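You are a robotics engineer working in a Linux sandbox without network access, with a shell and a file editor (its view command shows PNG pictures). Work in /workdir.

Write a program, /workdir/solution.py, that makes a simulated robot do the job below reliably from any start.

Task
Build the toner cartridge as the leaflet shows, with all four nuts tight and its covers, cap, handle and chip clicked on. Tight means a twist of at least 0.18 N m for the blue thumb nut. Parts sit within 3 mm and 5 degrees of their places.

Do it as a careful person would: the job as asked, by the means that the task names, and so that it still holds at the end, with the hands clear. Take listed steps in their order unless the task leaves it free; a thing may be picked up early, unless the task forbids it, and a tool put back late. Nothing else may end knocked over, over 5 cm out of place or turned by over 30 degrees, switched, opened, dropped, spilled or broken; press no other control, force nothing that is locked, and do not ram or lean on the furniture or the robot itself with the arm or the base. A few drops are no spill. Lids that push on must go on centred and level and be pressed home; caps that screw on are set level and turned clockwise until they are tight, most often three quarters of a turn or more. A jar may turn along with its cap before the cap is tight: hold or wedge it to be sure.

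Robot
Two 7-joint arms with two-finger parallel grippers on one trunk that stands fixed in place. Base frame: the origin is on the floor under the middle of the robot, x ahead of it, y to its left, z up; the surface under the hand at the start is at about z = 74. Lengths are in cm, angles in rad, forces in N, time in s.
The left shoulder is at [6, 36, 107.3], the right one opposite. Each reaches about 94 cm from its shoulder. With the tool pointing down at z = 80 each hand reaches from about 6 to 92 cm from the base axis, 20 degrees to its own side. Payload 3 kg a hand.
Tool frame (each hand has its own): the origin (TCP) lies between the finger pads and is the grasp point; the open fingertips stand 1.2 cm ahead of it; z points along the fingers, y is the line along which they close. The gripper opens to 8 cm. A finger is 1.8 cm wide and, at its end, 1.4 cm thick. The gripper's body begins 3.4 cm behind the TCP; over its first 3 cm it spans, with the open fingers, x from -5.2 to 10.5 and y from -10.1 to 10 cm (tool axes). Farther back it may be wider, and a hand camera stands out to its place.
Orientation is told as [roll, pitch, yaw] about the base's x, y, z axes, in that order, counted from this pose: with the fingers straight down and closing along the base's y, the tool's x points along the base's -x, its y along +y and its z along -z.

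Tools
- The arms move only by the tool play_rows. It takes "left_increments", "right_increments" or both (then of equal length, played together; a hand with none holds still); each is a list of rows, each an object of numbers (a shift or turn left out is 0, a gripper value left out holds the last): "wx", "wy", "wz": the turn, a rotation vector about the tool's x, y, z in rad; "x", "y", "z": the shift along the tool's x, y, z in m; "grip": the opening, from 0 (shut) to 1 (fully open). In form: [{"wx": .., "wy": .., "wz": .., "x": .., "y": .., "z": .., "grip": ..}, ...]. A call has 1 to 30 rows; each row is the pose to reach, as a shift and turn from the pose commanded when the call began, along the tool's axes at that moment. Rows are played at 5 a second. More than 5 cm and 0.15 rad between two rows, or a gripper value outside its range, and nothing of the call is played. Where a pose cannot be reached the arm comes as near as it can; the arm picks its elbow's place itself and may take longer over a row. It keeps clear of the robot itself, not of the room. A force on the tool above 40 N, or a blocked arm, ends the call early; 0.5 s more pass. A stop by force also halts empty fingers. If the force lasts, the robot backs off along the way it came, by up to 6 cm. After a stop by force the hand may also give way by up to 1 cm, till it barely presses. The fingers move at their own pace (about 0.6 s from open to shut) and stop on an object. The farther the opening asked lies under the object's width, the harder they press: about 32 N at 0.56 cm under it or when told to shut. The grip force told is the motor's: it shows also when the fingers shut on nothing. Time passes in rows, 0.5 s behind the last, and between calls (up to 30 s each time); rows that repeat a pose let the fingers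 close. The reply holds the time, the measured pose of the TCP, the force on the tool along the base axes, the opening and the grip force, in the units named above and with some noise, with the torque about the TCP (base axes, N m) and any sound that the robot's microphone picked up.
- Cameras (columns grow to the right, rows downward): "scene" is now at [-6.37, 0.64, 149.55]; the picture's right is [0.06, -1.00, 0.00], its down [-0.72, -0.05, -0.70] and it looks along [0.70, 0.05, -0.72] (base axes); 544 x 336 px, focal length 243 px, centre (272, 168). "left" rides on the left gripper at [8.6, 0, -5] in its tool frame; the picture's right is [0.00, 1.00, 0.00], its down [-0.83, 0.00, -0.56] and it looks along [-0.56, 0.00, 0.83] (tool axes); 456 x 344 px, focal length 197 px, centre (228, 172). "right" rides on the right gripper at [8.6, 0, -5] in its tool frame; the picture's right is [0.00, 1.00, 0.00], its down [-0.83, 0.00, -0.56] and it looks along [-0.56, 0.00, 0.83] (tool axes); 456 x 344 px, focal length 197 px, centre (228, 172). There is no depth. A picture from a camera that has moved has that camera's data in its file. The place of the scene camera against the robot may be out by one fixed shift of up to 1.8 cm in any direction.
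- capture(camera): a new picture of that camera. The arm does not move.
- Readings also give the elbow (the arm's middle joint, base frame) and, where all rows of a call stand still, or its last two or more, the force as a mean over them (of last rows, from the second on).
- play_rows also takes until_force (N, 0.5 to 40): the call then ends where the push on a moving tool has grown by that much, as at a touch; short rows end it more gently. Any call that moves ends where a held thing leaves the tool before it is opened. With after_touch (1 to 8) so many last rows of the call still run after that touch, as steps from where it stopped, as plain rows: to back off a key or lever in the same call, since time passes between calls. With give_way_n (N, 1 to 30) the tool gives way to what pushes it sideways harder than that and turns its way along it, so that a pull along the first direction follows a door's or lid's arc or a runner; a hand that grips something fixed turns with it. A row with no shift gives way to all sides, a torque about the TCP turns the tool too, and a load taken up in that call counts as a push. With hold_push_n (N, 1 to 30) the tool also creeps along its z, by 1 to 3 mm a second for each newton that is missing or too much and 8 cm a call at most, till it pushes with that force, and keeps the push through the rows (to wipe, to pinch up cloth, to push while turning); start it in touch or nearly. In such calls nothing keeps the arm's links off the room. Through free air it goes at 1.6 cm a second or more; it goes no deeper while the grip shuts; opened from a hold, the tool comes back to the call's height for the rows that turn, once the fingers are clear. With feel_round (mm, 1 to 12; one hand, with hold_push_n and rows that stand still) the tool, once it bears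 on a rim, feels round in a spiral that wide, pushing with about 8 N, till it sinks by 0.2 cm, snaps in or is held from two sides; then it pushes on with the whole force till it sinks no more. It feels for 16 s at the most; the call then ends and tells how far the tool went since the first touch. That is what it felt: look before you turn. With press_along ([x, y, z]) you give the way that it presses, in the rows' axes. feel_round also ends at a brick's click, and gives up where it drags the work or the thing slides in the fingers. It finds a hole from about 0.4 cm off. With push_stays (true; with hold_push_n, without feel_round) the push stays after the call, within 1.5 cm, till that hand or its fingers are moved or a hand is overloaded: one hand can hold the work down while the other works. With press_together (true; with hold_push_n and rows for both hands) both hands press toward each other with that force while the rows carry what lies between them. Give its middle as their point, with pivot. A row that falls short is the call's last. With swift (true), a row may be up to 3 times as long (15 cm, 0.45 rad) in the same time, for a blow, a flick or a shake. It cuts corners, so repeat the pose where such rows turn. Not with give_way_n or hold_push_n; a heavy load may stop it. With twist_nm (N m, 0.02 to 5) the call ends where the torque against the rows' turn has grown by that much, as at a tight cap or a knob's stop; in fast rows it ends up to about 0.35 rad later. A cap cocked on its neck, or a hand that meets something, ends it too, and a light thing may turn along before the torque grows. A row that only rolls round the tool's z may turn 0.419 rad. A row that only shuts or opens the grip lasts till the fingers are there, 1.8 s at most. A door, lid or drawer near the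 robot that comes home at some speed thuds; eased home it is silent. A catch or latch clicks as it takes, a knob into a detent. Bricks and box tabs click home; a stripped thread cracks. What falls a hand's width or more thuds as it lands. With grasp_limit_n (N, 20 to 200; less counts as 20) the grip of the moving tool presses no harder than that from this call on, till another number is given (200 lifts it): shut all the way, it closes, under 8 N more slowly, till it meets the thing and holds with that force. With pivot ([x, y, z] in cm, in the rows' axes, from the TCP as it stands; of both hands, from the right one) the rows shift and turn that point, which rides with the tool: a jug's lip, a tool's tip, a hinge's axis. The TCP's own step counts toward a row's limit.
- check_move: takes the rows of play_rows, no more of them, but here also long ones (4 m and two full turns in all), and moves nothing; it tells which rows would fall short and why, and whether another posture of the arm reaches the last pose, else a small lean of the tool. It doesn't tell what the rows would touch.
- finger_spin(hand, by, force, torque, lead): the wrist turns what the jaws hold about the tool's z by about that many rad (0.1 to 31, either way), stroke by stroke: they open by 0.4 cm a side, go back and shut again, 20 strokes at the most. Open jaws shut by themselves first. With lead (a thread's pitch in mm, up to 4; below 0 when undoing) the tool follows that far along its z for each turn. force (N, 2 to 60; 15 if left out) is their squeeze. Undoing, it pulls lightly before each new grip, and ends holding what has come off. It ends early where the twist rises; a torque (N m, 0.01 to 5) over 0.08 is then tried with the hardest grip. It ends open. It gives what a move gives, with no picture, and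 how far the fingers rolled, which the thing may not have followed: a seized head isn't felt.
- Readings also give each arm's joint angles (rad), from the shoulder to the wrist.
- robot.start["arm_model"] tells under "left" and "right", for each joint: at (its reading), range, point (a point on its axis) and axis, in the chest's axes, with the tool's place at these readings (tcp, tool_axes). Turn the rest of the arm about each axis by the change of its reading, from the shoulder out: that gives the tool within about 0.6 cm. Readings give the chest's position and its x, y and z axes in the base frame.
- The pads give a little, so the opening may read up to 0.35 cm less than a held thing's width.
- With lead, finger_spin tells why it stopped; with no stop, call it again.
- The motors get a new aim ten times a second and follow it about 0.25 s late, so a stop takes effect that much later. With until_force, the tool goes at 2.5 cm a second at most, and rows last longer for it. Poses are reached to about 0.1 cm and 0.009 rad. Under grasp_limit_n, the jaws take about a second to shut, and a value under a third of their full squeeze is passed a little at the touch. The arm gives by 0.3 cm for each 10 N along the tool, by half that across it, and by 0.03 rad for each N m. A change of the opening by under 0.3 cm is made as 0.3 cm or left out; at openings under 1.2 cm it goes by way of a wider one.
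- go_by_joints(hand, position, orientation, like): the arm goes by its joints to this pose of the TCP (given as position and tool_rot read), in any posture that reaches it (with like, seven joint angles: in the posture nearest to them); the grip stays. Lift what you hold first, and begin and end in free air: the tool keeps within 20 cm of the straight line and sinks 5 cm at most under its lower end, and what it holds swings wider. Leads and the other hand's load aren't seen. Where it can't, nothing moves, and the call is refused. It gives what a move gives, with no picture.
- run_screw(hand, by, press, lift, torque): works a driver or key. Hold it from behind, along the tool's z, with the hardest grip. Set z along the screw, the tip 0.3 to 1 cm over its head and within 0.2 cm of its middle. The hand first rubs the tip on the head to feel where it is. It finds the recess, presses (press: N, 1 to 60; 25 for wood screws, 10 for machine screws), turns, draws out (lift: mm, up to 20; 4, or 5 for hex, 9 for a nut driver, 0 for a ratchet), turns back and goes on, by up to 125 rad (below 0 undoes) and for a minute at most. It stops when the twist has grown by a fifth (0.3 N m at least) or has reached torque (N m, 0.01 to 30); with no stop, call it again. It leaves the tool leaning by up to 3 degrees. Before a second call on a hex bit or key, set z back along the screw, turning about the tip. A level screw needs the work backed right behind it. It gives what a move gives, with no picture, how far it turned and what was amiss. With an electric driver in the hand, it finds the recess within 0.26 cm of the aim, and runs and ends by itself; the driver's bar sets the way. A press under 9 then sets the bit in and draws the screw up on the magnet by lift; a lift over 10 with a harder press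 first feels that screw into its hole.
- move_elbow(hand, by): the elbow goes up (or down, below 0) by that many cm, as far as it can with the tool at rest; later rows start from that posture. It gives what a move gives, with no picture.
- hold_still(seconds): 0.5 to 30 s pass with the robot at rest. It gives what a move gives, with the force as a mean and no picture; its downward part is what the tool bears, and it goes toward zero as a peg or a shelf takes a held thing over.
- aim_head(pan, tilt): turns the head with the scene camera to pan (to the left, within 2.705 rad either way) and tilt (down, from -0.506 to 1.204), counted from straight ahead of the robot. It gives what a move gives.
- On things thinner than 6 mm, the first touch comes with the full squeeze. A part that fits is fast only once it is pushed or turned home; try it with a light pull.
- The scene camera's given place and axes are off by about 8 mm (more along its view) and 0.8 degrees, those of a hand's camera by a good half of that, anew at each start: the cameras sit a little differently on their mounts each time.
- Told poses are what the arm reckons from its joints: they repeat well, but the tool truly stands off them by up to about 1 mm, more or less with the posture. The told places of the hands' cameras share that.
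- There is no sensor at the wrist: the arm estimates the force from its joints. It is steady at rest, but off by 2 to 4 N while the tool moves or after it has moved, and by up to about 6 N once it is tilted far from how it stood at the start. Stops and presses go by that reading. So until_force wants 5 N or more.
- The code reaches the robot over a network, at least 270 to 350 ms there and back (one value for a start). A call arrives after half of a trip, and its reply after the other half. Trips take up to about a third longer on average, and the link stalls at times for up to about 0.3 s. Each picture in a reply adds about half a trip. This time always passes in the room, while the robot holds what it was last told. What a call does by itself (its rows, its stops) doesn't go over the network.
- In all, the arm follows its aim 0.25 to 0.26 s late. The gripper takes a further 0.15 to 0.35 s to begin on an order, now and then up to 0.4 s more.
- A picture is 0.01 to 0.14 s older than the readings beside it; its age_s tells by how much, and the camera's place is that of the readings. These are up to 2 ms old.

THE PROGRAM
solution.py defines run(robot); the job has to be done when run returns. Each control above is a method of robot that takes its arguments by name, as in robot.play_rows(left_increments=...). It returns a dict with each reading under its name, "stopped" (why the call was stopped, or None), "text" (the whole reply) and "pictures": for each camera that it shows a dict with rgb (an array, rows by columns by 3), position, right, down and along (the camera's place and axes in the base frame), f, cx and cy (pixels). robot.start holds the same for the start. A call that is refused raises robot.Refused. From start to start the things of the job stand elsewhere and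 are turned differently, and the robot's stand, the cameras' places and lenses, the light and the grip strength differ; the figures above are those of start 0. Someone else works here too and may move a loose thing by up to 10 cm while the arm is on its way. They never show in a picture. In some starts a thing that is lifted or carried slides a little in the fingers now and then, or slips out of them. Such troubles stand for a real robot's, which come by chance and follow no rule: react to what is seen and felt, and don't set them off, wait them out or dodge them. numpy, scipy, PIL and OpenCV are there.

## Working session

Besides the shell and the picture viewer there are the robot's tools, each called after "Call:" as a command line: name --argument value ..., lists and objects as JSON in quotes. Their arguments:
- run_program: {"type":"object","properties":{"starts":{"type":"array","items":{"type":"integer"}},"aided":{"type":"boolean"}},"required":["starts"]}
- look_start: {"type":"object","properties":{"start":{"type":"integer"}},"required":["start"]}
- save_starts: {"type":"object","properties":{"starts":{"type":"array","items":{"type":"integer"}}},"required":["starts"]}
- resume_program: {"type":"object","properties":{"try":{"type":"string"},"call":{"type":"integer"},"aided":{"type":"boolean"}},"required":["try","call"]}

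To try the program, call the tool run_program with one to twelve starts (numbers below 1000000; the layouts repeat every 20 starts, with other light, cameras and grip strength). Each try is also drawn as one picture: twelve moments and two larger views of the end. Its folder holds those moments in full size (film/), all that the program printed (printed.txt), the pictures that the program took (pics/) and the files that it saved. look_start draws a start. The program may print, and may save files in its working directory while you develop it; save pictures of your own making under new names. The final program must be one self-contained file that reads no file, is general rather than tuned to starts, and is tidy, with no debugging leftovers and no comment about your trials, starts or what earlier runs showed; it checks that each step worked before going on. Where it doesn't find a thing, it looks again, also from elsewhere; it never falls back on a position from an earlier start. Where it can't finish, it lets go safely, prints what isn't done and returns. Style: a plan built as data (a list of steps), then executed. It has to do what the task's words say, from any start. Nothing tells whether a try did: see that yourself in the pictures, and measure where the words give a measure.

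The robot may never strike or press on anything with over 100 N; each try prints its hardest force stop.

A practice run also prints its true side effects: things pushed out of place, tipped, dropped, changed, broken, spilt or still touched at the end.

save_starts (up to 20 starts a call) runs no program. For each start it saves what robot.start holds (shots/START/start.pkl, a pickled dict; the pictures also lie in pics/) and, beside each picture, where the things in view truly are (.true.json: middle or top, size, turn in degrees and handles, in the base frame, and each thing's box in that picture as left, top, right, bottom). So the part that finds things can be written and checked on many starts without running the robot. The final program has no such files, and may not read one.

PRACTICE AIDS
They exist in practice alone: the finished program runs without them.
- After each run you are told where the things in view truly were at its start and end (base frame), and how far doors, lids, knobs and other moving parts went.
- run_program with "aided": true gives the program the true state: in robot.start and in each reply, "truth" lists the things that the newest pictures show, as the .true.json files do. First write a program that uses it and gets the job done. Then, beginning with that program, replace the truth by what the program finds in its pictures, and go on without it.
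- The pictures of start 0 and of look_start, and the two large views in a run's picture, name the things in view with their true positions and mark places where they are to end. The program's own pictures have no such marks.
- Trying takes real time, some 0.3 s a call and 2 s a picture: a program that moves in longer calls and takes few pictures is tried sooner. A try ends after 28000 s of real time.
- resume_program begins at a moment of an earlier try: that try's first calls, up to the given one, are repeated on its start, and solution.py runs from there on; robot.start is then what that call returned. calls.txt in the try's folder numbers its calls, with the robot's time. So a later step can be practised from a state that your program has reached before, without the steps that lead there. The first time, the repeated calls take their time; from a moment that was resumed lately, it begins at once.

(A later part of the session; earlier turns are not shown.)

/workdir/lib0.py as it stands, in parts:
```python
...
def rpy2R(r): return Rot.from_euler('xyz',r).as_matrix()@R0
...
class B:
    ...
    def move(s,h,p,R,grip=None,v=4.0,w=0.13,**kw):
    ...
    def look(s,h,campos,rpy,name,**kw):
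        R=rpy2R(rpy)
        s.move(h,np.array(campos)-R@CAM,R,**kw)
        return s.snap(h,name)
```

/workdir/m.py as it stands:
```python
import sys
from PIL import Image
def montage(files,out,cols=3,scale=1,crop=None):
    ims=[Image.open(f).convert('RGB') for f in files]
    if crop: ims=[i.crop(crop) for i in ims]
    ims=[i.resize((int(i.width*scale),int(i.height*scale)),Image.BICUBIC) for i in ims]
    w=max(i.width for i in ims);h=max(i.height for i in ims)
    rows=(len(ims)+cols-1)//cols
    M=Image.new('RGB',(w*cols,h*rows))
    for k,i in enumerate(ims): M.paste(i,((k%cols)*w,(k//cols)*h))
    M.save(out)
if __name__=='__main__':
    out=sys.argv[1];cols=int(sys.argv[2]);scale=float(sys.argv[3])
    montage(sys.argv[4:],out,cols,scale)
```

View /workdir/v/a.png

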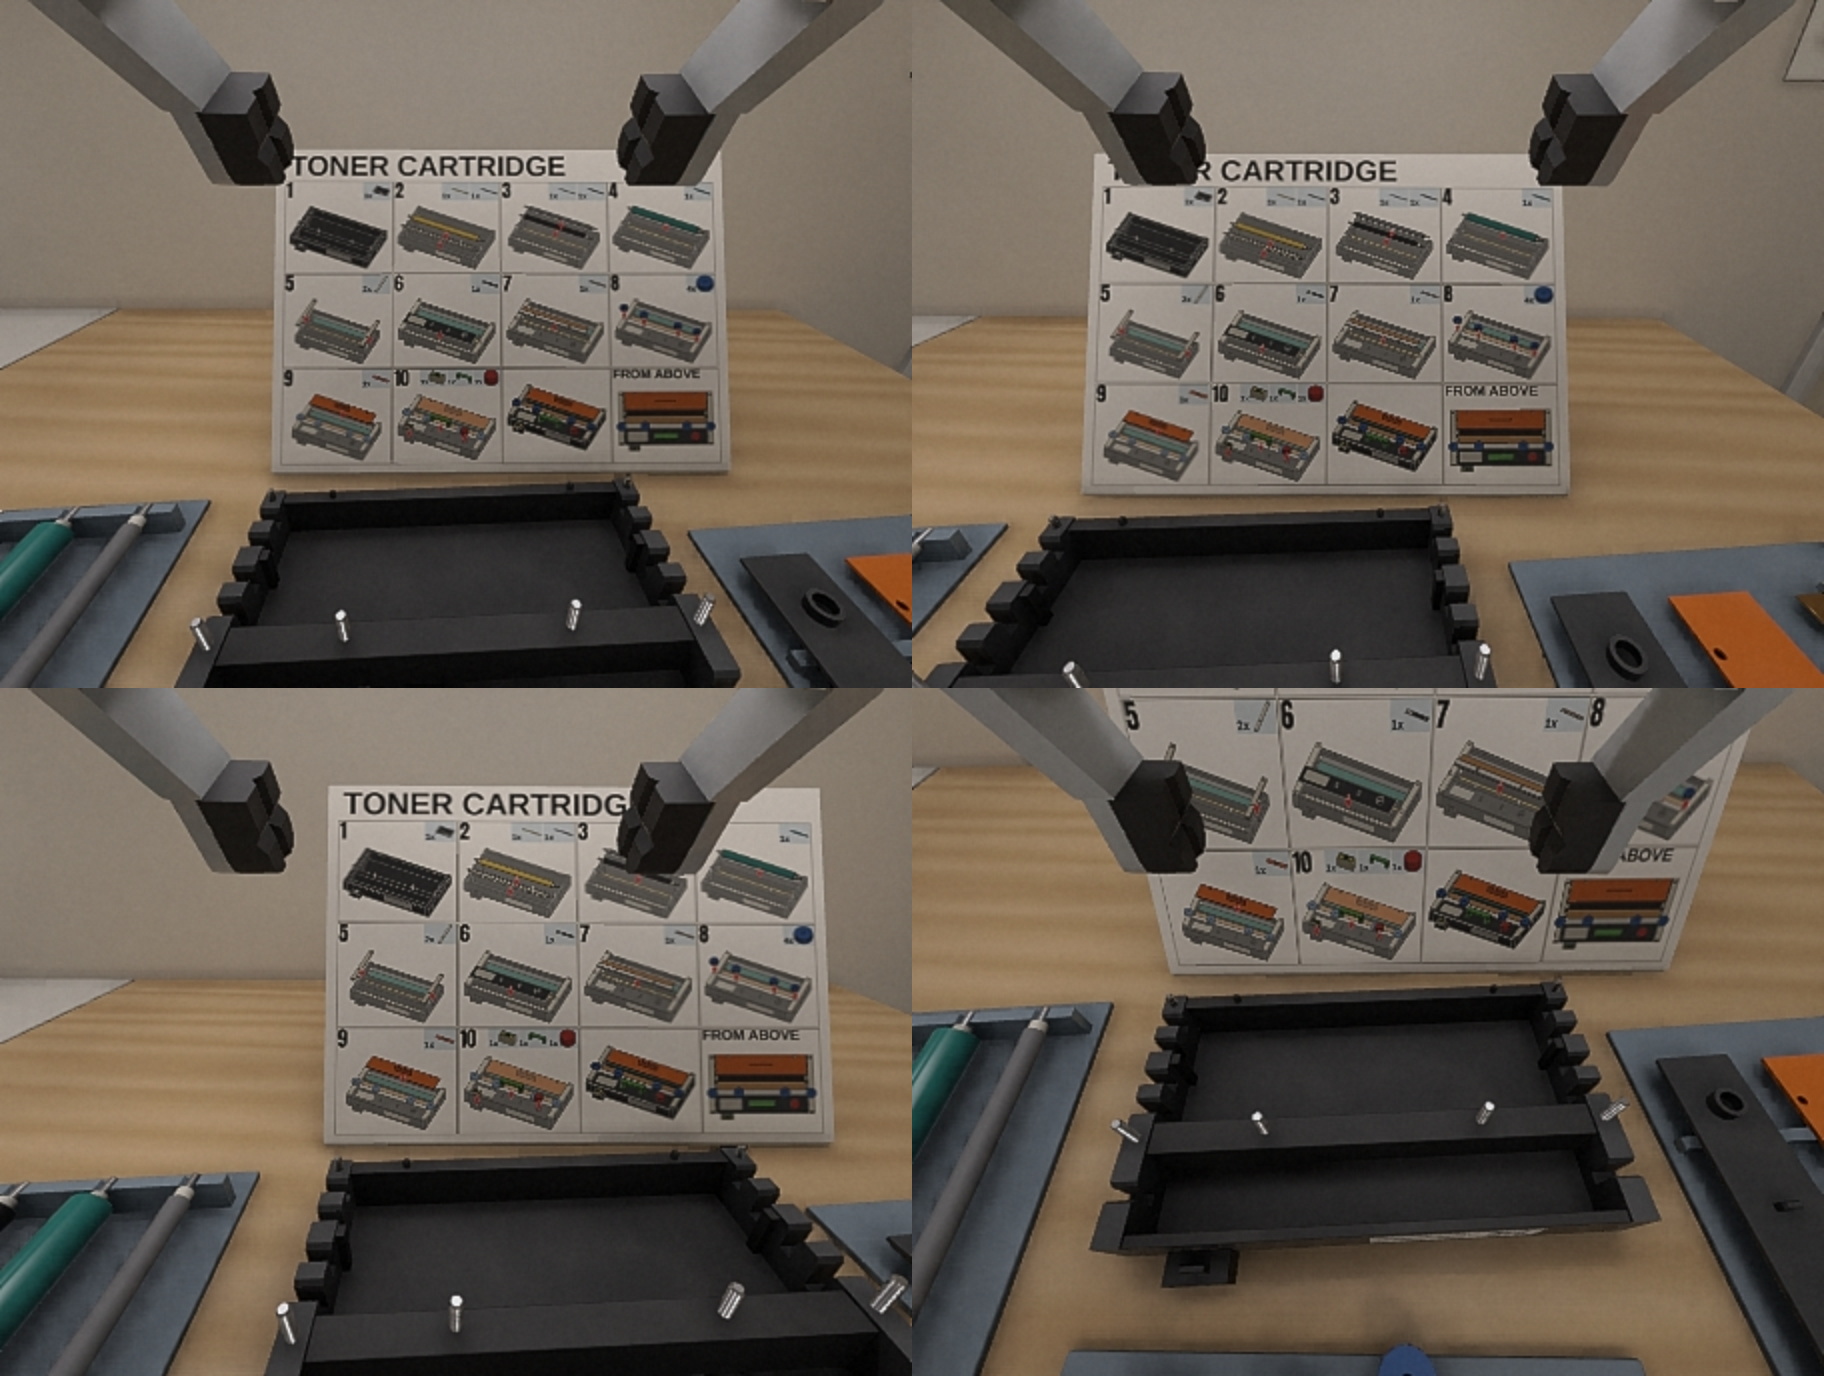

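View /workdir/runs/003_start0/film.png

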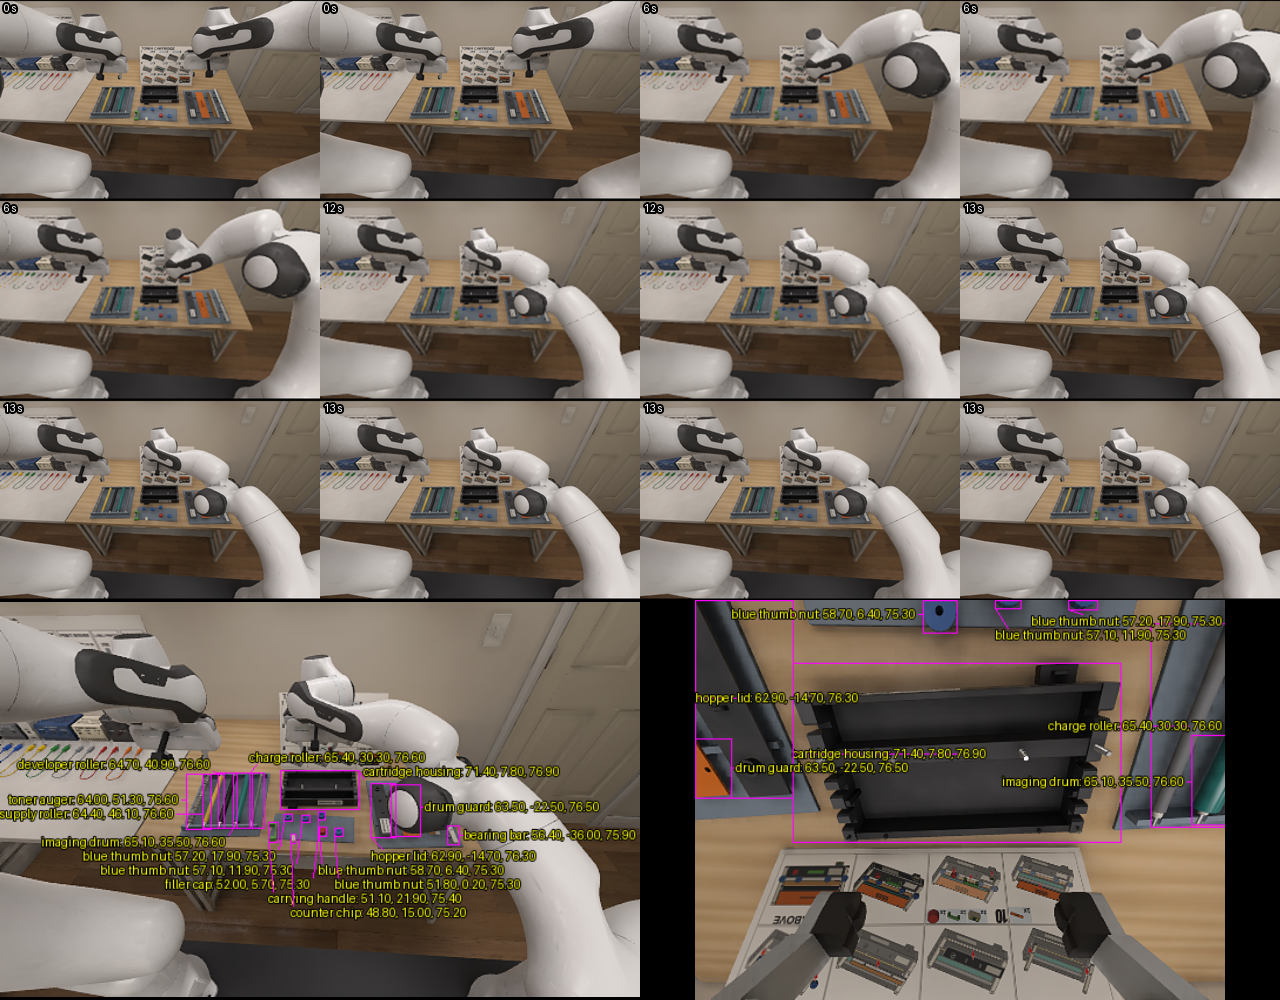

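```bash
cd /workdir; cat > g.py <<'E'
import numpy as np,pickle,cv2
def load(f): return pickle.load(open(f,'rb'))
def ray(p,u,v):
    d=p['along']+p['right']*(u-p['cx'])/p['f']+p['down']*(v-p['cy'])/p['f']
    return np.array(p['position']),d/np.linalg.norm(d)
def proj(p,X):
    d=np.asarray(X,float)-p['position']; z=d@p['along']
    return np.stack([p['cx']+p['f']*(d@p['right'])/z,p['cy']+p['f']*(d@p['down'])/z],-1)
def tri(rs):
    A=np.zeros((3,3));b=np.zeros(3)
    for o,d in rs:
        M=np.eye(3)-np.outer(d,d);A+=M;b+=M@o
    X=np.linalg.solve(A,b)
    return X,[round(float(np.linalg.norm(np.cross(X-o,d))),3) for o,d in rs]
def onz(p,u,v,z):
    o,d=ray(p,u,v); return o+d*(z-o[2])/d[2]
E
python3 - <<'E'
from g import *
P=[load(f'/workdir/runs/003_start0/a{i}.pkl')['pic'] for i in range(4)]
def r(i,x,y):
    x-=912*(i%2);y-=688*(i//2)
    return ray(P[i],456-x/2,344-y/2)
print(tri([r(0,721,150),r(1,1564,155),r(2,819,787)]))
print(tri([r(1,1095,154),r(2,329,786)]))
print(tri([r(0,273,472),r(1,1082,492),r(2,324,1141),r(3,1172,972)]))
print(tri([r(0,731,472),r(1,1569,492),r(2,832,1141),r(3,1666,968)]))
print(tri([r(0,341,616),r(1,1070,668),r(2,456,1300),r(3,1257,1116)]))
print(tri([r(0,575,605),r(1,1336,655),r(2,736,1290),r(3,1489,1106)]))
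for t in load(f'/workdir/runs/003_start0/a3.pkl')['truth']: print(t)
for t in load(f'/workdir/runs/003_start0/a4.pkl')['truth']: print(t)
print({k:v for k,v in P[0].items() if k!='rgb'})
E
```

```text
(array([100.29396656, -17.73097484, 101.37942965]), [0.094, 0.112, 0.108])
(array([ 99.25161193,  24.81540313, 101.31198591]), [0.019, 0.019])
(array([84.65706965, 24.71307978, 75.27085455]), [0.097, 0.142, 0.083, 0.286])
(array([ 85.08546595, -17.48714039,  74.97545063]), [0.219, 0.01, 0.091, 0.276])
(array([69.82467312, 14.00414555, 80.01147991]), [0.069, 0.152, 0.084, 0.291])
(array([70.4052863 ,  1.54139902, 79.89428708]), [0.075, 0.074, 0.161, 0.277])
{'name': 'cartridge housing', 'centre': [71.4, 7.8, 76.9], 'size': [28.0, 17.3, 5.9], 'yaw': -87.0, 'tilt': 0, 'foot_top_z': [74.0, 79.9], 'handles': [[64.7, 7.5, 77.0]]}
{'name': 'toner auger', 'centre': [64.0, 51.3, 76.6], 'size': [27.8, 2.1, 2.1], 'yaw': 4.0, 'tilt': 0, 'foot_top_z': [75.5, 77.6]}
{'name': 'supply roller', 'centre': [64.4, 46.1, 76.6], 'size': [27.8, 1.6, 1.6], 'yaw': 4.0, 'tilt': 0, 'foot_top_z': [75.8, 77.4]}
{'name': 'developer roller', 'centre': [64.7, 40.9, 76.6], 'size': [27.8, 2.0, 2.0], 'yaw': 4.0, 'tilt': 0, 'foot_top_z': [75.6, 77.6]}
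{'name': 'imaging drum', 'centre': [65.1, 35.5, 76.6], 'size': [27.8, 2.4, 2.4], 'yaw': 4.0, 'tilt': 0, 'foot_top_z': [75.4, 77.8]}
{'name': 'charge roller', 'centre': [65.4, 30.3, 76.6], 'size': [27.8, 1.3, 1.3], 'yaw': 4.0, 'tilt': 0, 'foot_top_z': [76.0, 77.2]}
{'name': 'metering bar', 'centre': [64.0, -29.9, 75.8], 'size': [24.6, 3.4, 0.6], 'yaw': 4.0, 'tilt': 0, 'foot_top_z': [75.5, 76.1]}
{'name': 'bearing bar', 'centre': [56.4, -36.0, 75.9], 'size': [1.4, 15.1, 0.8], 'yaw': -86.0, 'tilt': 0, 'foot_top_z': [75.5, 76.3]}
{'name': 'bearing bar', 'centre': [72.4, -34.9, 75.9], 'size': [1.4, 15.1, 0.8], 'yaw': -86.0, 'tilt': 0, 'foot_top_z': [75.5, 76.3]}
{'name': 'hopper lid', 'centre': [62.9, -14.7, 76.3], 'size': [24.9, 4.9, 1.6], 'yaw': 4.0, 'tilt': 0, 'foot_top_z': [75.5, 77.1]}
{'name': 'drum guard', 'centre': [63.5, -22.5, 76.5], 'size': [24.4, 5.3, 2.0], 'yaw': 4.0, 'tilt': 0, 'foot_top_z': [75.5, 77.5]}
{'name': 'blue thumb nut', 'centre': [57.2, 17.9, 75.3], 'size': [2.6, 2.6, 1.5], 'yaw': -91.0, 'tilt': 0, 'foot_top_z': [74.6, 76.1]}
{'name': 'blue thumb nut', 'centre': [58.7, 6.4, 75.3], 'size': [2.6, 2.6, 1.5], 'yaw': 8.0, 'tilt': 0, 'foot_top_z': [74.6, 76.1]}
{'name': 'blue thumb nut', 'centre': [57.1, 11.9, 75.3], 'size': [2.6, 2.6, 1.5], 'yaw': -91.0, 'tilt': 0, 'foot_top_z': [74.6, 76.1]}
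{'name': 'blue thumb nut', 'centre': [51.8, 0.2, 75.3], 'size': [2.6, 2.6, 1.5], 'yaw': 23.0, 'tilt': 0, 'foot_top_z': [74.6, 76.1]}
{'name': 'filler cap', 'centre': [52.0, 5.7, 75.3], 'size': [2.6, 2.6, 1.5], 'yaw': -149.0, 'tilt': 0, 'foot_top_z': [74.6, 76.1]}
{'name': 'cartridge housing', 'centre': [71.4, 7.8, 76.9], 'size': [28.0, 17.3, 5.9], 'yaw': -87.0, 'tilt': 0, 'foot_top_z': [74.0, 79.9], 'handles': [[64.7, 7.5, 77.0]]}
{'name': 'toner auger', 'centre': [64.0, 51.3, 76.6], 'size': [27.8, 2.1, 2.1], 'yaw': 4.0, 'tilt': 0, 'foot_top_z': [75.5, 77.6]}
{'name': 'supply roller', 'centre': [64.4, 46.1, 76.6], 'size': [27.8, 1.6, 1.6], 'yaw': 4.0, 'tilt': 0, 'foot_top_z': [75.8, 77.4]}
{'name': 'developer roller', 'centre': [64.7, 40.9, 76.6], 'size': [27.8, 2.0, 2.0], 'yaw': 4.0, 'tilt': 0, 'foot_top_z': [75.6, 77.6]}
{'name': 'imaging drum', 'centre': [65.1, 35.5, 76.6], 'size': [27.8, 2.4, 2.4], 'yaw': 4.0, 'tilt': 0, 'foot_top_z': [75.4, 77.8]}
{'name': 'charge roller', 'centre': [65.4, 30.3, 76.6], 'size': [27.8, 1.3, 1.3], 'yaw': 4.0, 'tilt': 0, 'foot_top_z': [76.0, 77.2]}
{'name': 'metering bar', 'centre': [64.0, -29.9, 75.8], 'size': [24.6, 3.4, 0.6], 'yaw': 4.0, 'tilt': 0, 'foot_top_z': [75.5, 76.1]}
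{'name': 'bearing bar', 'centre': [56.4, -36.0, 75.9], 'size': [1.4, 15.1, 0.8], 'yaw': -86.0, 'tilt': 0, 'foot_top_z': [75.5, 76.3]}
{'name': 'bearing bar', 'centre': [72.4, -34.9, 75.9], 'size': [1.4, 15.1, 0.8], 'yaw': -86.0, 'tilt': 0, 'foot_top_z': [75.5, 76.3]}
{'name': 'hopper lid', 'centre': [62.9, -14.7, 76.3], 'size': [24.9, 4.9, 1.6], 'yaw': 4.0, 'tilt': 0, 'foot_top_z': [75.5, 77.1]}
{'name': 'drum guard', 'centre': [63.5, -22.5, 76.5], 'size': [24.4, 5.3, 2.0], 'yaw': 4.0, 'tilt': 0, 'foot_top_z': [75.5, 77.5]}
{'name': 'blue thumb nut', 'centre': [57.2, 17.9, 75.3], 'size': [2.6, 2.6, 1.5], 'yaw': -91.0, 'tilt': 0, 'foot_top_z': [74.6, 76.1]}
{'name': 'blue thumb nut', 'centre': [58.7, 6.4, 75.3], 'size': [2.6, 2.6, 1.5], 'yaw': 8.0, 'tilt': 0, 'foot_top_z': [74.6, 76.1]}
{'name': 'blue thumb nut', 'centre': [57.1, 11.9, 75.3], 'size': [2.6, 2.6, 1.5], 'yaw': -91.0, 'tilt': 0, 'foot_top_z': [74.6, 76.1]}
{'name': 'blue thumb nut', 'centre': [51.8, 0.2, 75.3], 'size': [2.6, 2.6, 1.5], 'yaw': 23.0, 'tilt': 0, 'foot_top_z': [74.6, 76.1]}
{'name': 'filler cap', 'centre': [52.0, 5.7, 75.3], 'size': [2.6, 2.6, 1.5], 'yaw': -149.0, 'tilt': 0, 'foot_top_z': [74.6, 76.1]}
{'position': array([ 57.98,   8.05, 102.05]), 'right': array([ 1.7e-03,  1.0e+00, -9.0e-04]), 'down': array([4.577e-01, 1.000e-04, 8.892e-01]), 'along': array([ 0.8892, -0.002 , -0.4577]), 'f': 196.6, 'cx': 228.0, 'cy': 172.0, 'age_s': 0.045}
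```

```bash
cd /workdir; cat lib0.py > solution.py; cat >> solution.py <<'E'
def run(robot):
    b=B(robot)
    n=np.array([-.866,0,.5]);up=np.array([.5,0,.866]);o=np.array([85,0,75.])
    b.move('right',[55,-20,108],rpy2R([0,-0.5,0]))
    for h,ys in (('right',(-11.5,-1.5)),('left',(8.5,18.5))):
        b.move(h,[62,ys[0]+(15 if h=='left' else 0),108],rpy2R([0,-0.5,0]))
        for k,y in enumerate(ys):
            for j,s in list(enumerate((23.5,15,6.5)))[::(1 if k==0 else -1)]:
                b.look(h,o+up*s+n*13.5+[0,y,0],[0,-0.47,0],f'L{j}_{int(round((18.5-y)/10))}')
        b.move(h,[55,-30 if h=='right' else 35,108],rpy2R([0,-0.2,0]))
E
```

```text
(no output)
```

Call:
run_program --starts '[0]'

```text
start 0: the program ran to its end; ended at 41 s after 29 calls; force stops 0; side effects: none; picture: runs/004_start0/film.png
truly, at the start (base frame, cm): cartridge housing middle [71.4, 7.8, 76.9], turned -87.0 degrees; toner auger middle [64.0, 51.3, 76.6], turned 4.0 degrees; supply roller middle [64.4, 46.1, 76.6], turned 4.0 degrees; developer roller middle [64.7, 40.9, 76.6], turned 4.0 degrees; imaging drum middle [65.1, 35.5, 76.6], turned 4.0 degrees; charge roller middle [65.4, 30.3, 76.6], turned 4.0 degrees; metering bar middle [64.0, -29.9, 75.8], turned 4.0 degrees; bearing bar middle [56.4, -36.0, 75.9], turned -86.0 degrees; bearing bar middle [72.4, -34.9, 75.9], turned -86.0 degrees; hopper lid middle [62.9, -14.7, 76.3], turned 4.0 degrees; drum guard middle [63.5, -22.5, 76.5], turned 4.0 degrees; blue thumb nut middle [57.2, 17.9, 75.3], turned -91.0 degrees; blue thumb nut middle [58.7, 6.4, 75.3], turned 8.0 degrees; blue thumb nut middle [57.1, 11.9, 75.3], turned -91.0 degrees; blue thumb nut middle [51.8, 0.2, 75.3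], turned 23.0 degrees; filler cap middle [52.0, 5.7, 75.3], turned -149.0 degrees
truly, at the end (base frame, cm): cartridge housing middle [71.4, 7.8, 76.9], turned -87.0 degrees; toner auger middle [64.0, 51.3, 76.6], turned 4.0 degrees; supply roller middle [64.4, 46.1, 76.6], turned 4.0 degrees; developer roller middle [64.7, 40.9, 76.6], turned 4.0 degrees; imaging drum middle [65.1, 35.5, 76.6], turned 4.0 degrees; charge roller middle [65.4, 30.3, 76.6], turned 4.0 degrees; metering bar middle [64.0, -29.9, 75.8], turned 4.0 degrees; bearing bar middle [56.4, -36.0, 75.9], turned -86.0 degrees; bearing bar middle [72.4, -34.9, 75.9], turned -86.0 degrees; hopper lid middle [62.9, -14.7, 76.3], turned 4.0 degrees; drum guard middle [63.5, -22.5, 76.5], turned 4.0 degrees; blue thumb nut middle [57.2, 17.9, 75.3], turned -91.0 degrees; blue thumb nut middle [58.7, 6.4, 75.3], turned 8.0 degrees; blue thumb nut middle [57.1, 11.9, 75.3], turned -91.0 degrees; blue thumb nut middle [51.8, 0.2, 75.3], turned 23.0 degrees; filler cap middle [52.0, 5.7, 75.3], turned -149.0 degrees
7 108.04] [ 0.    -0.497 -0.002] err [-0.03  0.03  0.04] F [-1.6, 1.7, -1.5] q [0.208, 0.009, 0.223, 2.185, -0.412, 0.529, 0.745] pics []
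right at [ 90.77 -11.45 102.46] [ 0.    -0.477  0.001] err [-4.22  0.05  0.92] F [0.6, 0.0, 0.2] q [0.272, 1.185, 0.122, 0.457, -0.283, 1.054, 0.375] pics []
right at [ 90.77 -11.52  94.21] [-0.002 -0.477  0.001] err [ 0.03 -0.02  0.03] F [-0.4, -0.7, 1.9] q [0.305, 1.147, -0.012, 0.735, -0.175, 0.81, 0.393] pics []
right at [ 86.5  -11.57  86.87] [-0.002 -0.467  0.002] err [ 0.01 -0.07  0.05] F [-1.6, 0.2, -1.8] q [0.335, 1.012, -0.045, 1.171, -0.211, 0.524, 0.478] pics []
right at [86.49 -1.5  86.83] [-0.002 -0.464  0.002] err [-0.    0.    0.01] F [-1.8, 0.3, -0.6] q [0.456, 1.244, -0.063, 0.733, -0.204, 0.752, 0.567] pics []
right at [87.38 -1.52 88.69] [-0.    -0.468  0.003] err [-3.36 -0.02 -5.49] F [-1.3, 0.0, -1.5] q [0.449, 1.365, -0.07, 0.469, -0.164, 0.888, 0.524] pics []
right at [87.36 -1.52 88.74] [ 0.002 -0.468  0.003] err [ -7.63  -0.02 -12.8 ] F [-0.3, -0.8, -2.4] q [0.447, 1.389, -0.068, 0.422, -0.162, 0.911, 0.518] pics []
right at [ 54.87 -29.93 107.84] [ 0.007 -0.204 -0.003] err [-0.13  0.07 -0.16] F [1.2, 0.5, -0.5] q [0.225, -0.269, -0.094, 2.403, -0.063, 0.803, 0.173] pics []
left at [ 61.96  23.43 108.02] [ 0.002 -0.498 -0.003] err [-0.04 -0.07  0.02] F [0.9, -0.4, 0.8] q [0.009, -0.112, 0.215, 2.347, -0.204, 0.428, 0.393] pics []
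left at [ 90.47  10.55 102.44] [-0.007 -0.474  0.   ] err [-4.52  2.05  0.9 ] F [1.9, -0.4, 0.3] q [0.271, 1.203, 0.18, 0.431, -0.339, 1.07, 0.391] pics []
left at [90.54  9.07 96.1 ] [ 0.001 -0.475  0.006] err [-0.2   0.57  1.92] F [3.1, -0.3, -0.5] q [0.335, 1.239, -0.005, 0.515, -0.187, 0.944, 0.415] pics []
left at [86.45  8.58 86.85] [ 0.003 -0.475 -0.003] err [-0.04  0.08  0.03] F [2.1, -0.5, 0.3] q [0.365, 1.054, -0.038, 1.094, -0.243, 0.56, 0.529] pics []
left at [86.44 18.39 86.73] [-0.007 -0.466  0.   ] err [-0.05 -0.11 -0.09] F [1.8, -0.7, -0.7] q [0.215, 0.941, 0.005, 1.311, -0.218, 0.443, 0.391] pics []
left at [90.8  18.54 94.11] [ 0.005 -0.46  -0.005] err [ 0.06  0.04 -0.07] F [2.5, -0.8, -0.8] q [0.199, 1.016, 0.03, 0.97, -0.185, 0.71, 0.319] pics []
left at [93.06 18.58 98.34] [ 0.007 -0.473  0.004] err [-1.93  0.08 -3.2 ] F [1.2, -0.1, -0.5] q [0.211, 1.236, 0.016, 0.469, -0.143, 0.979, 0.269] pics []
left at [ 55.23  35.11 108.01] [-0.002 -0.201 -0.009] err [0.23 0.11 0.01] F [0.6, 0.0, 0.8] q [0.082, -0.269, -0.061, 2.4, -0.024, 0.81, 0.028] pics []
```

```bash
cd /workdir; python3 - <<'E'
from g import *
import glob
n=np.array([-.866,0,.5]);up=np.array([.5,0,.866]);o=np.array([85,0,75.])
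from m import montage
for j in range(3):
    fs=[f'runs/004_start0/L{j}_{k}.png' for k in range(4)]
    montage(fs,f'v/L{j}.png',2,3,(80,70,380,290))
E
```

```text
(no output)
```

View /workdir/v/L0.png

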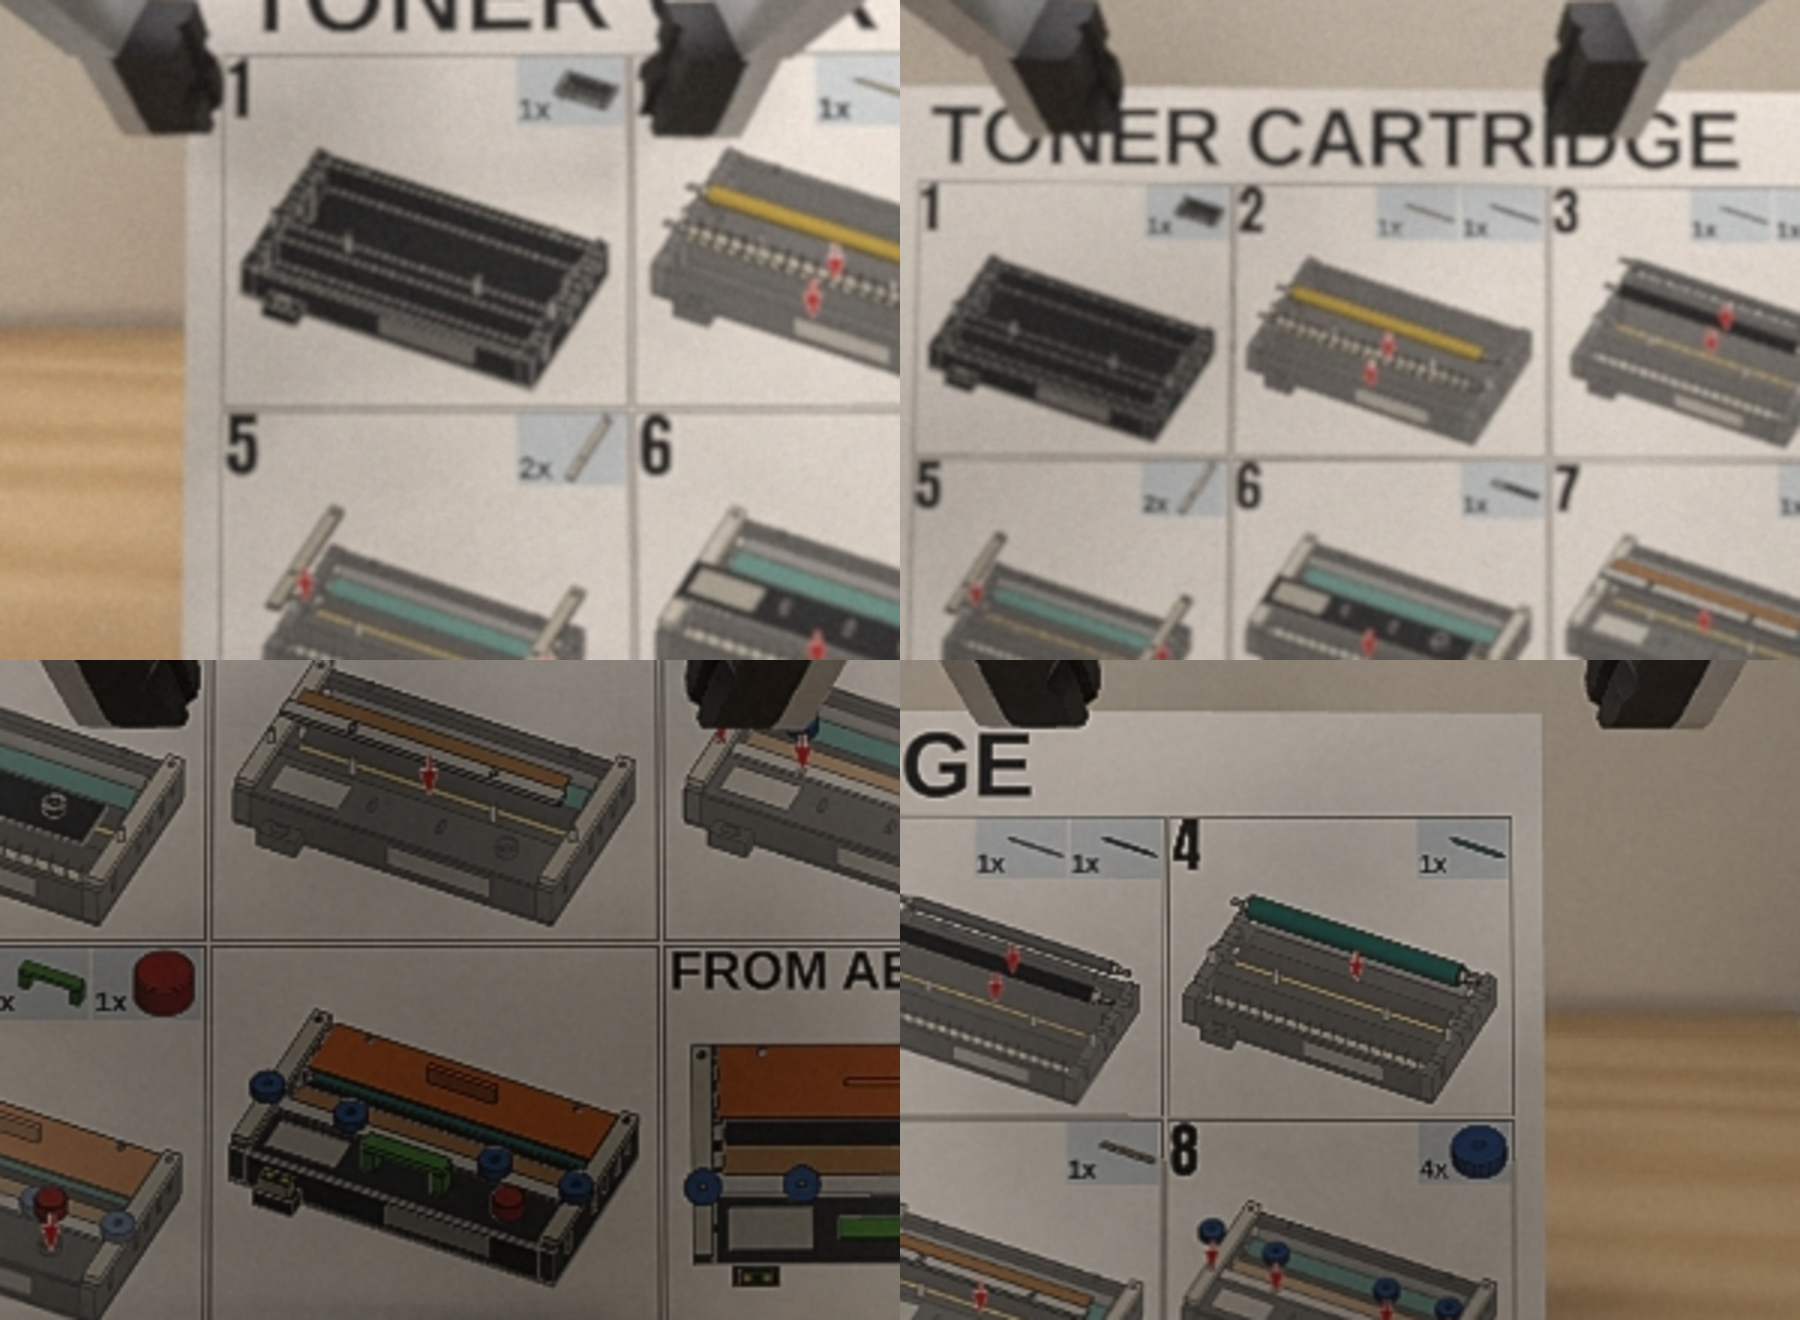

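View /workdir/v/L1.png

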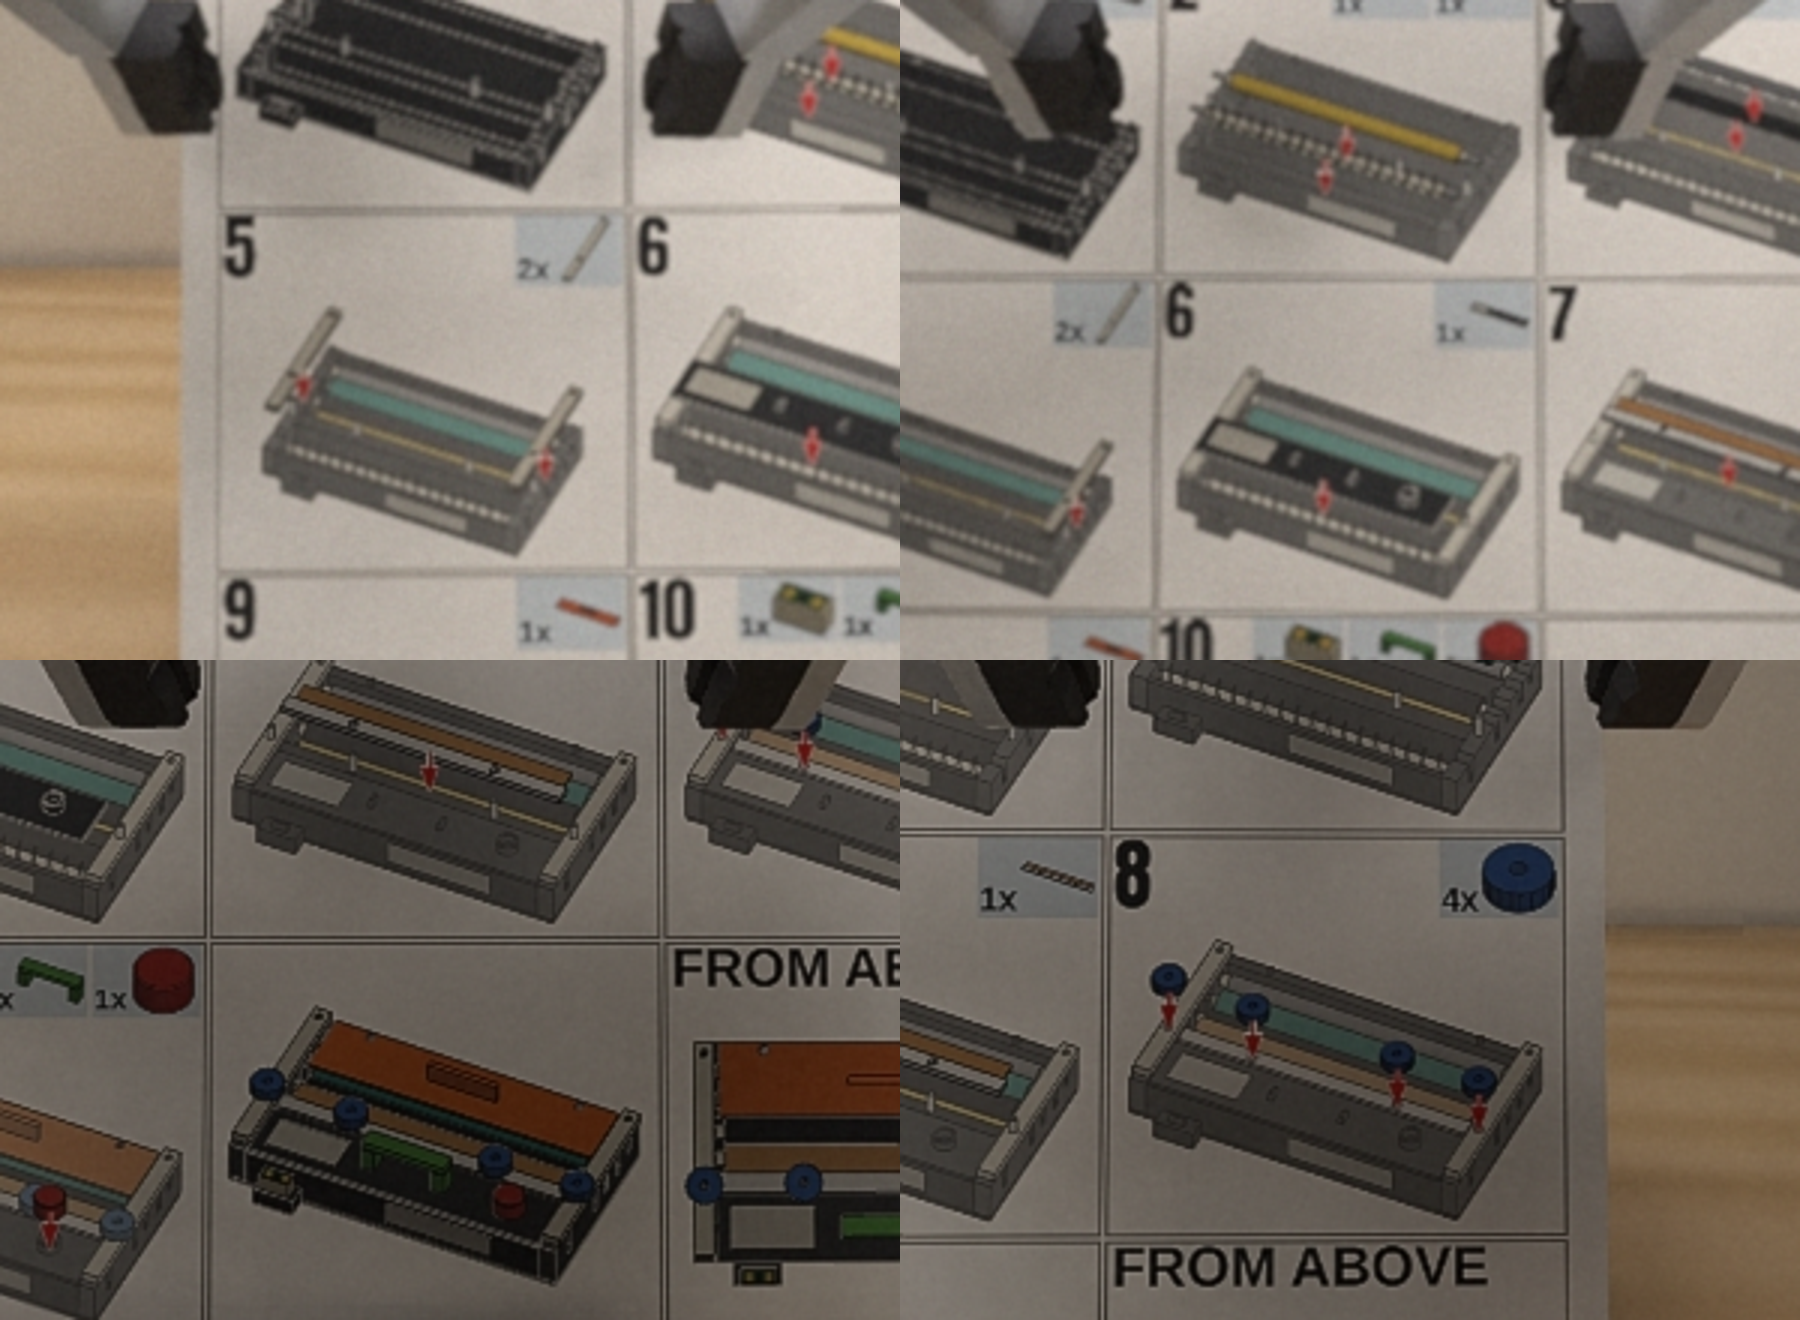

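View /workdir/v/L2.png

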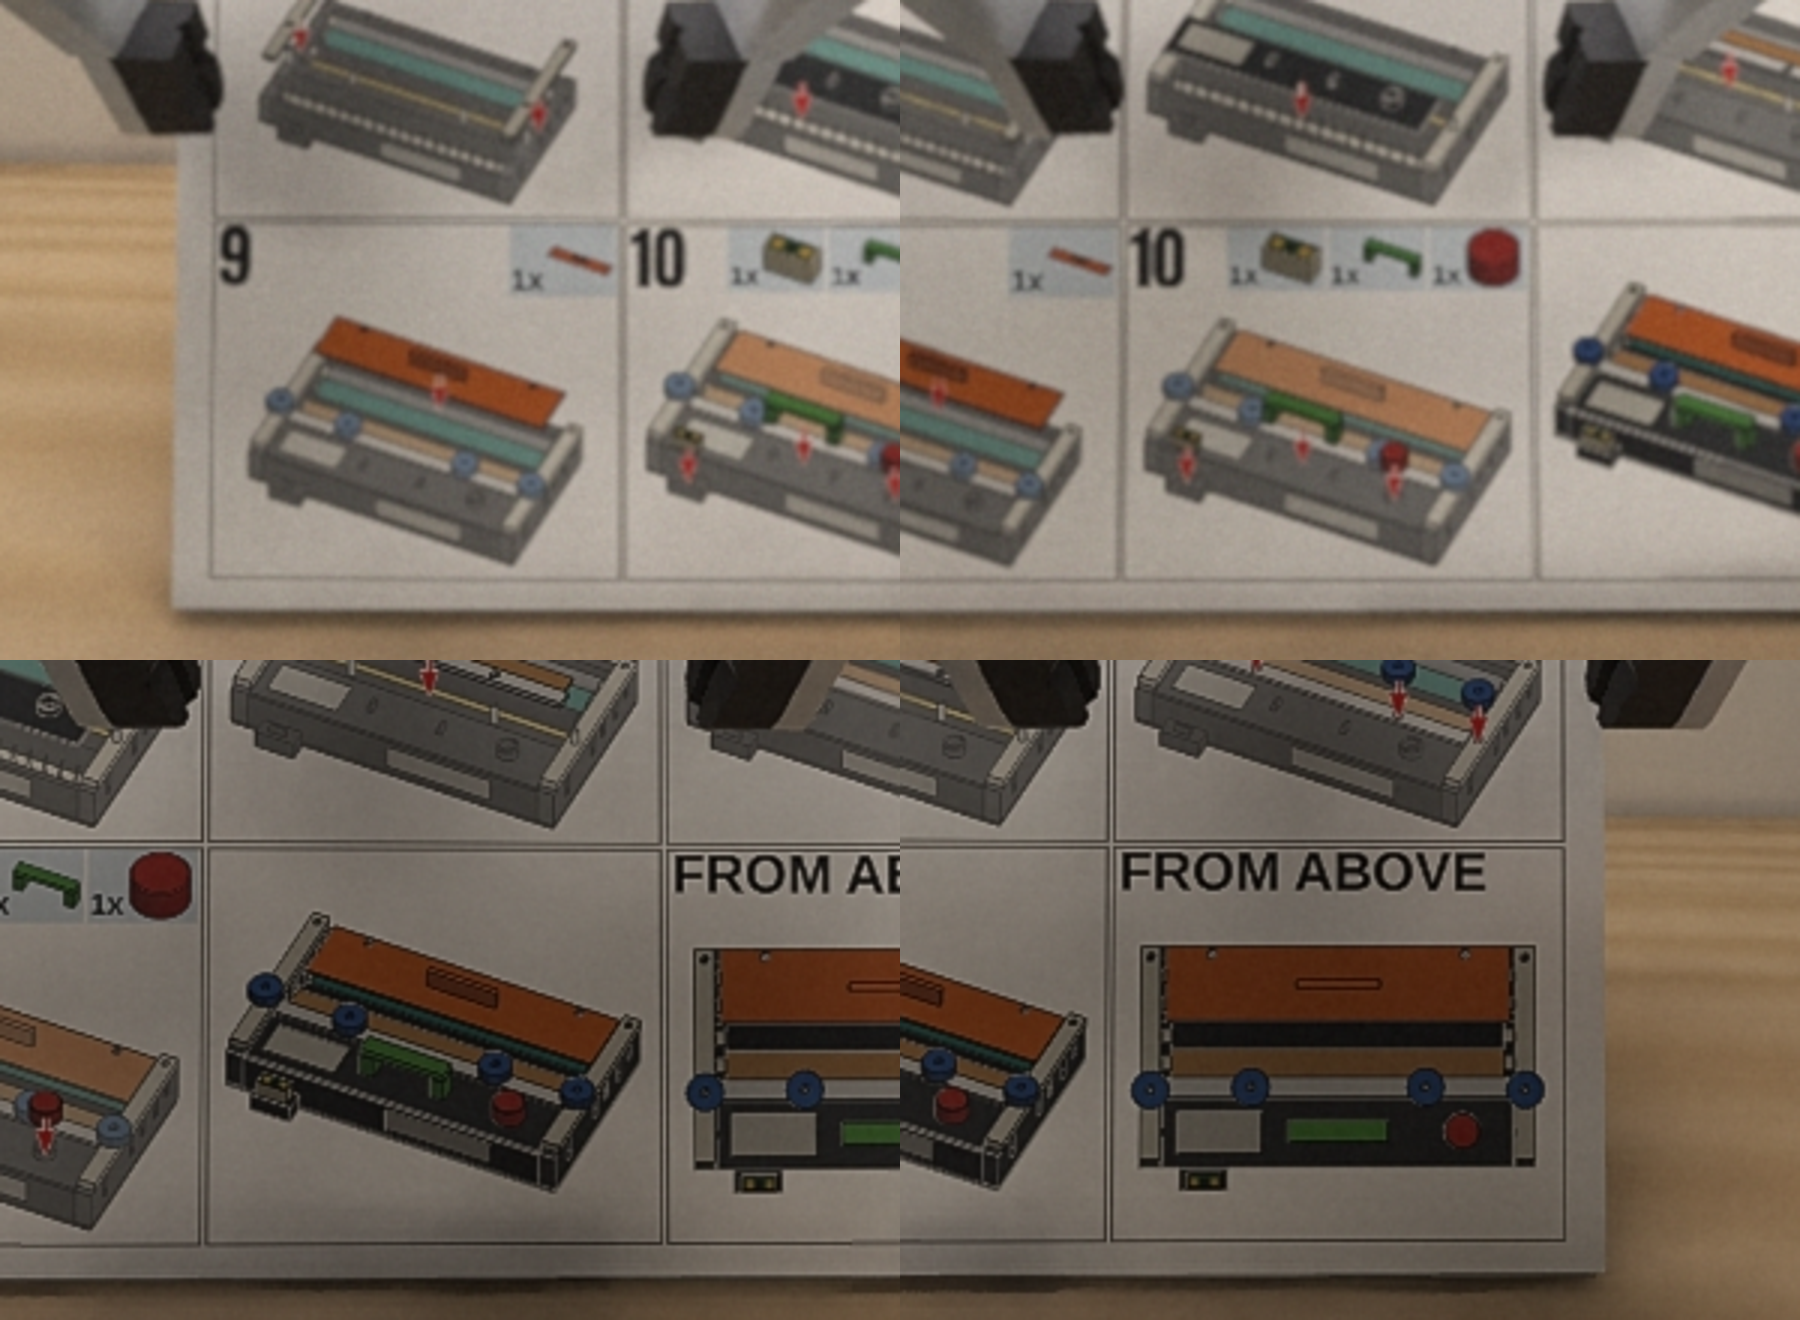

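```bash
cd /workdir; cat lib0.py > solution.py; cat >> solution.py <<'E'
def run(robot):
    b=B(robot)
    T={t['name']:t for t in robot.start['truth']}
    H=np.array(T['cartridge housing']['centre'])
    b.move('left',[50,45,106],rpy2R([0,0,0]))
    b.look('right',[H[0]-24,H[1]-8,92],[0,0.35,0],'s0')
    b.move('right',[50,-35,106],rpy2R([0,0,0]))
    b.look('left',[H[0]-24,H[1]+8,92],[0,0.35,0],'s1')
E
```

```text
(no output)
```

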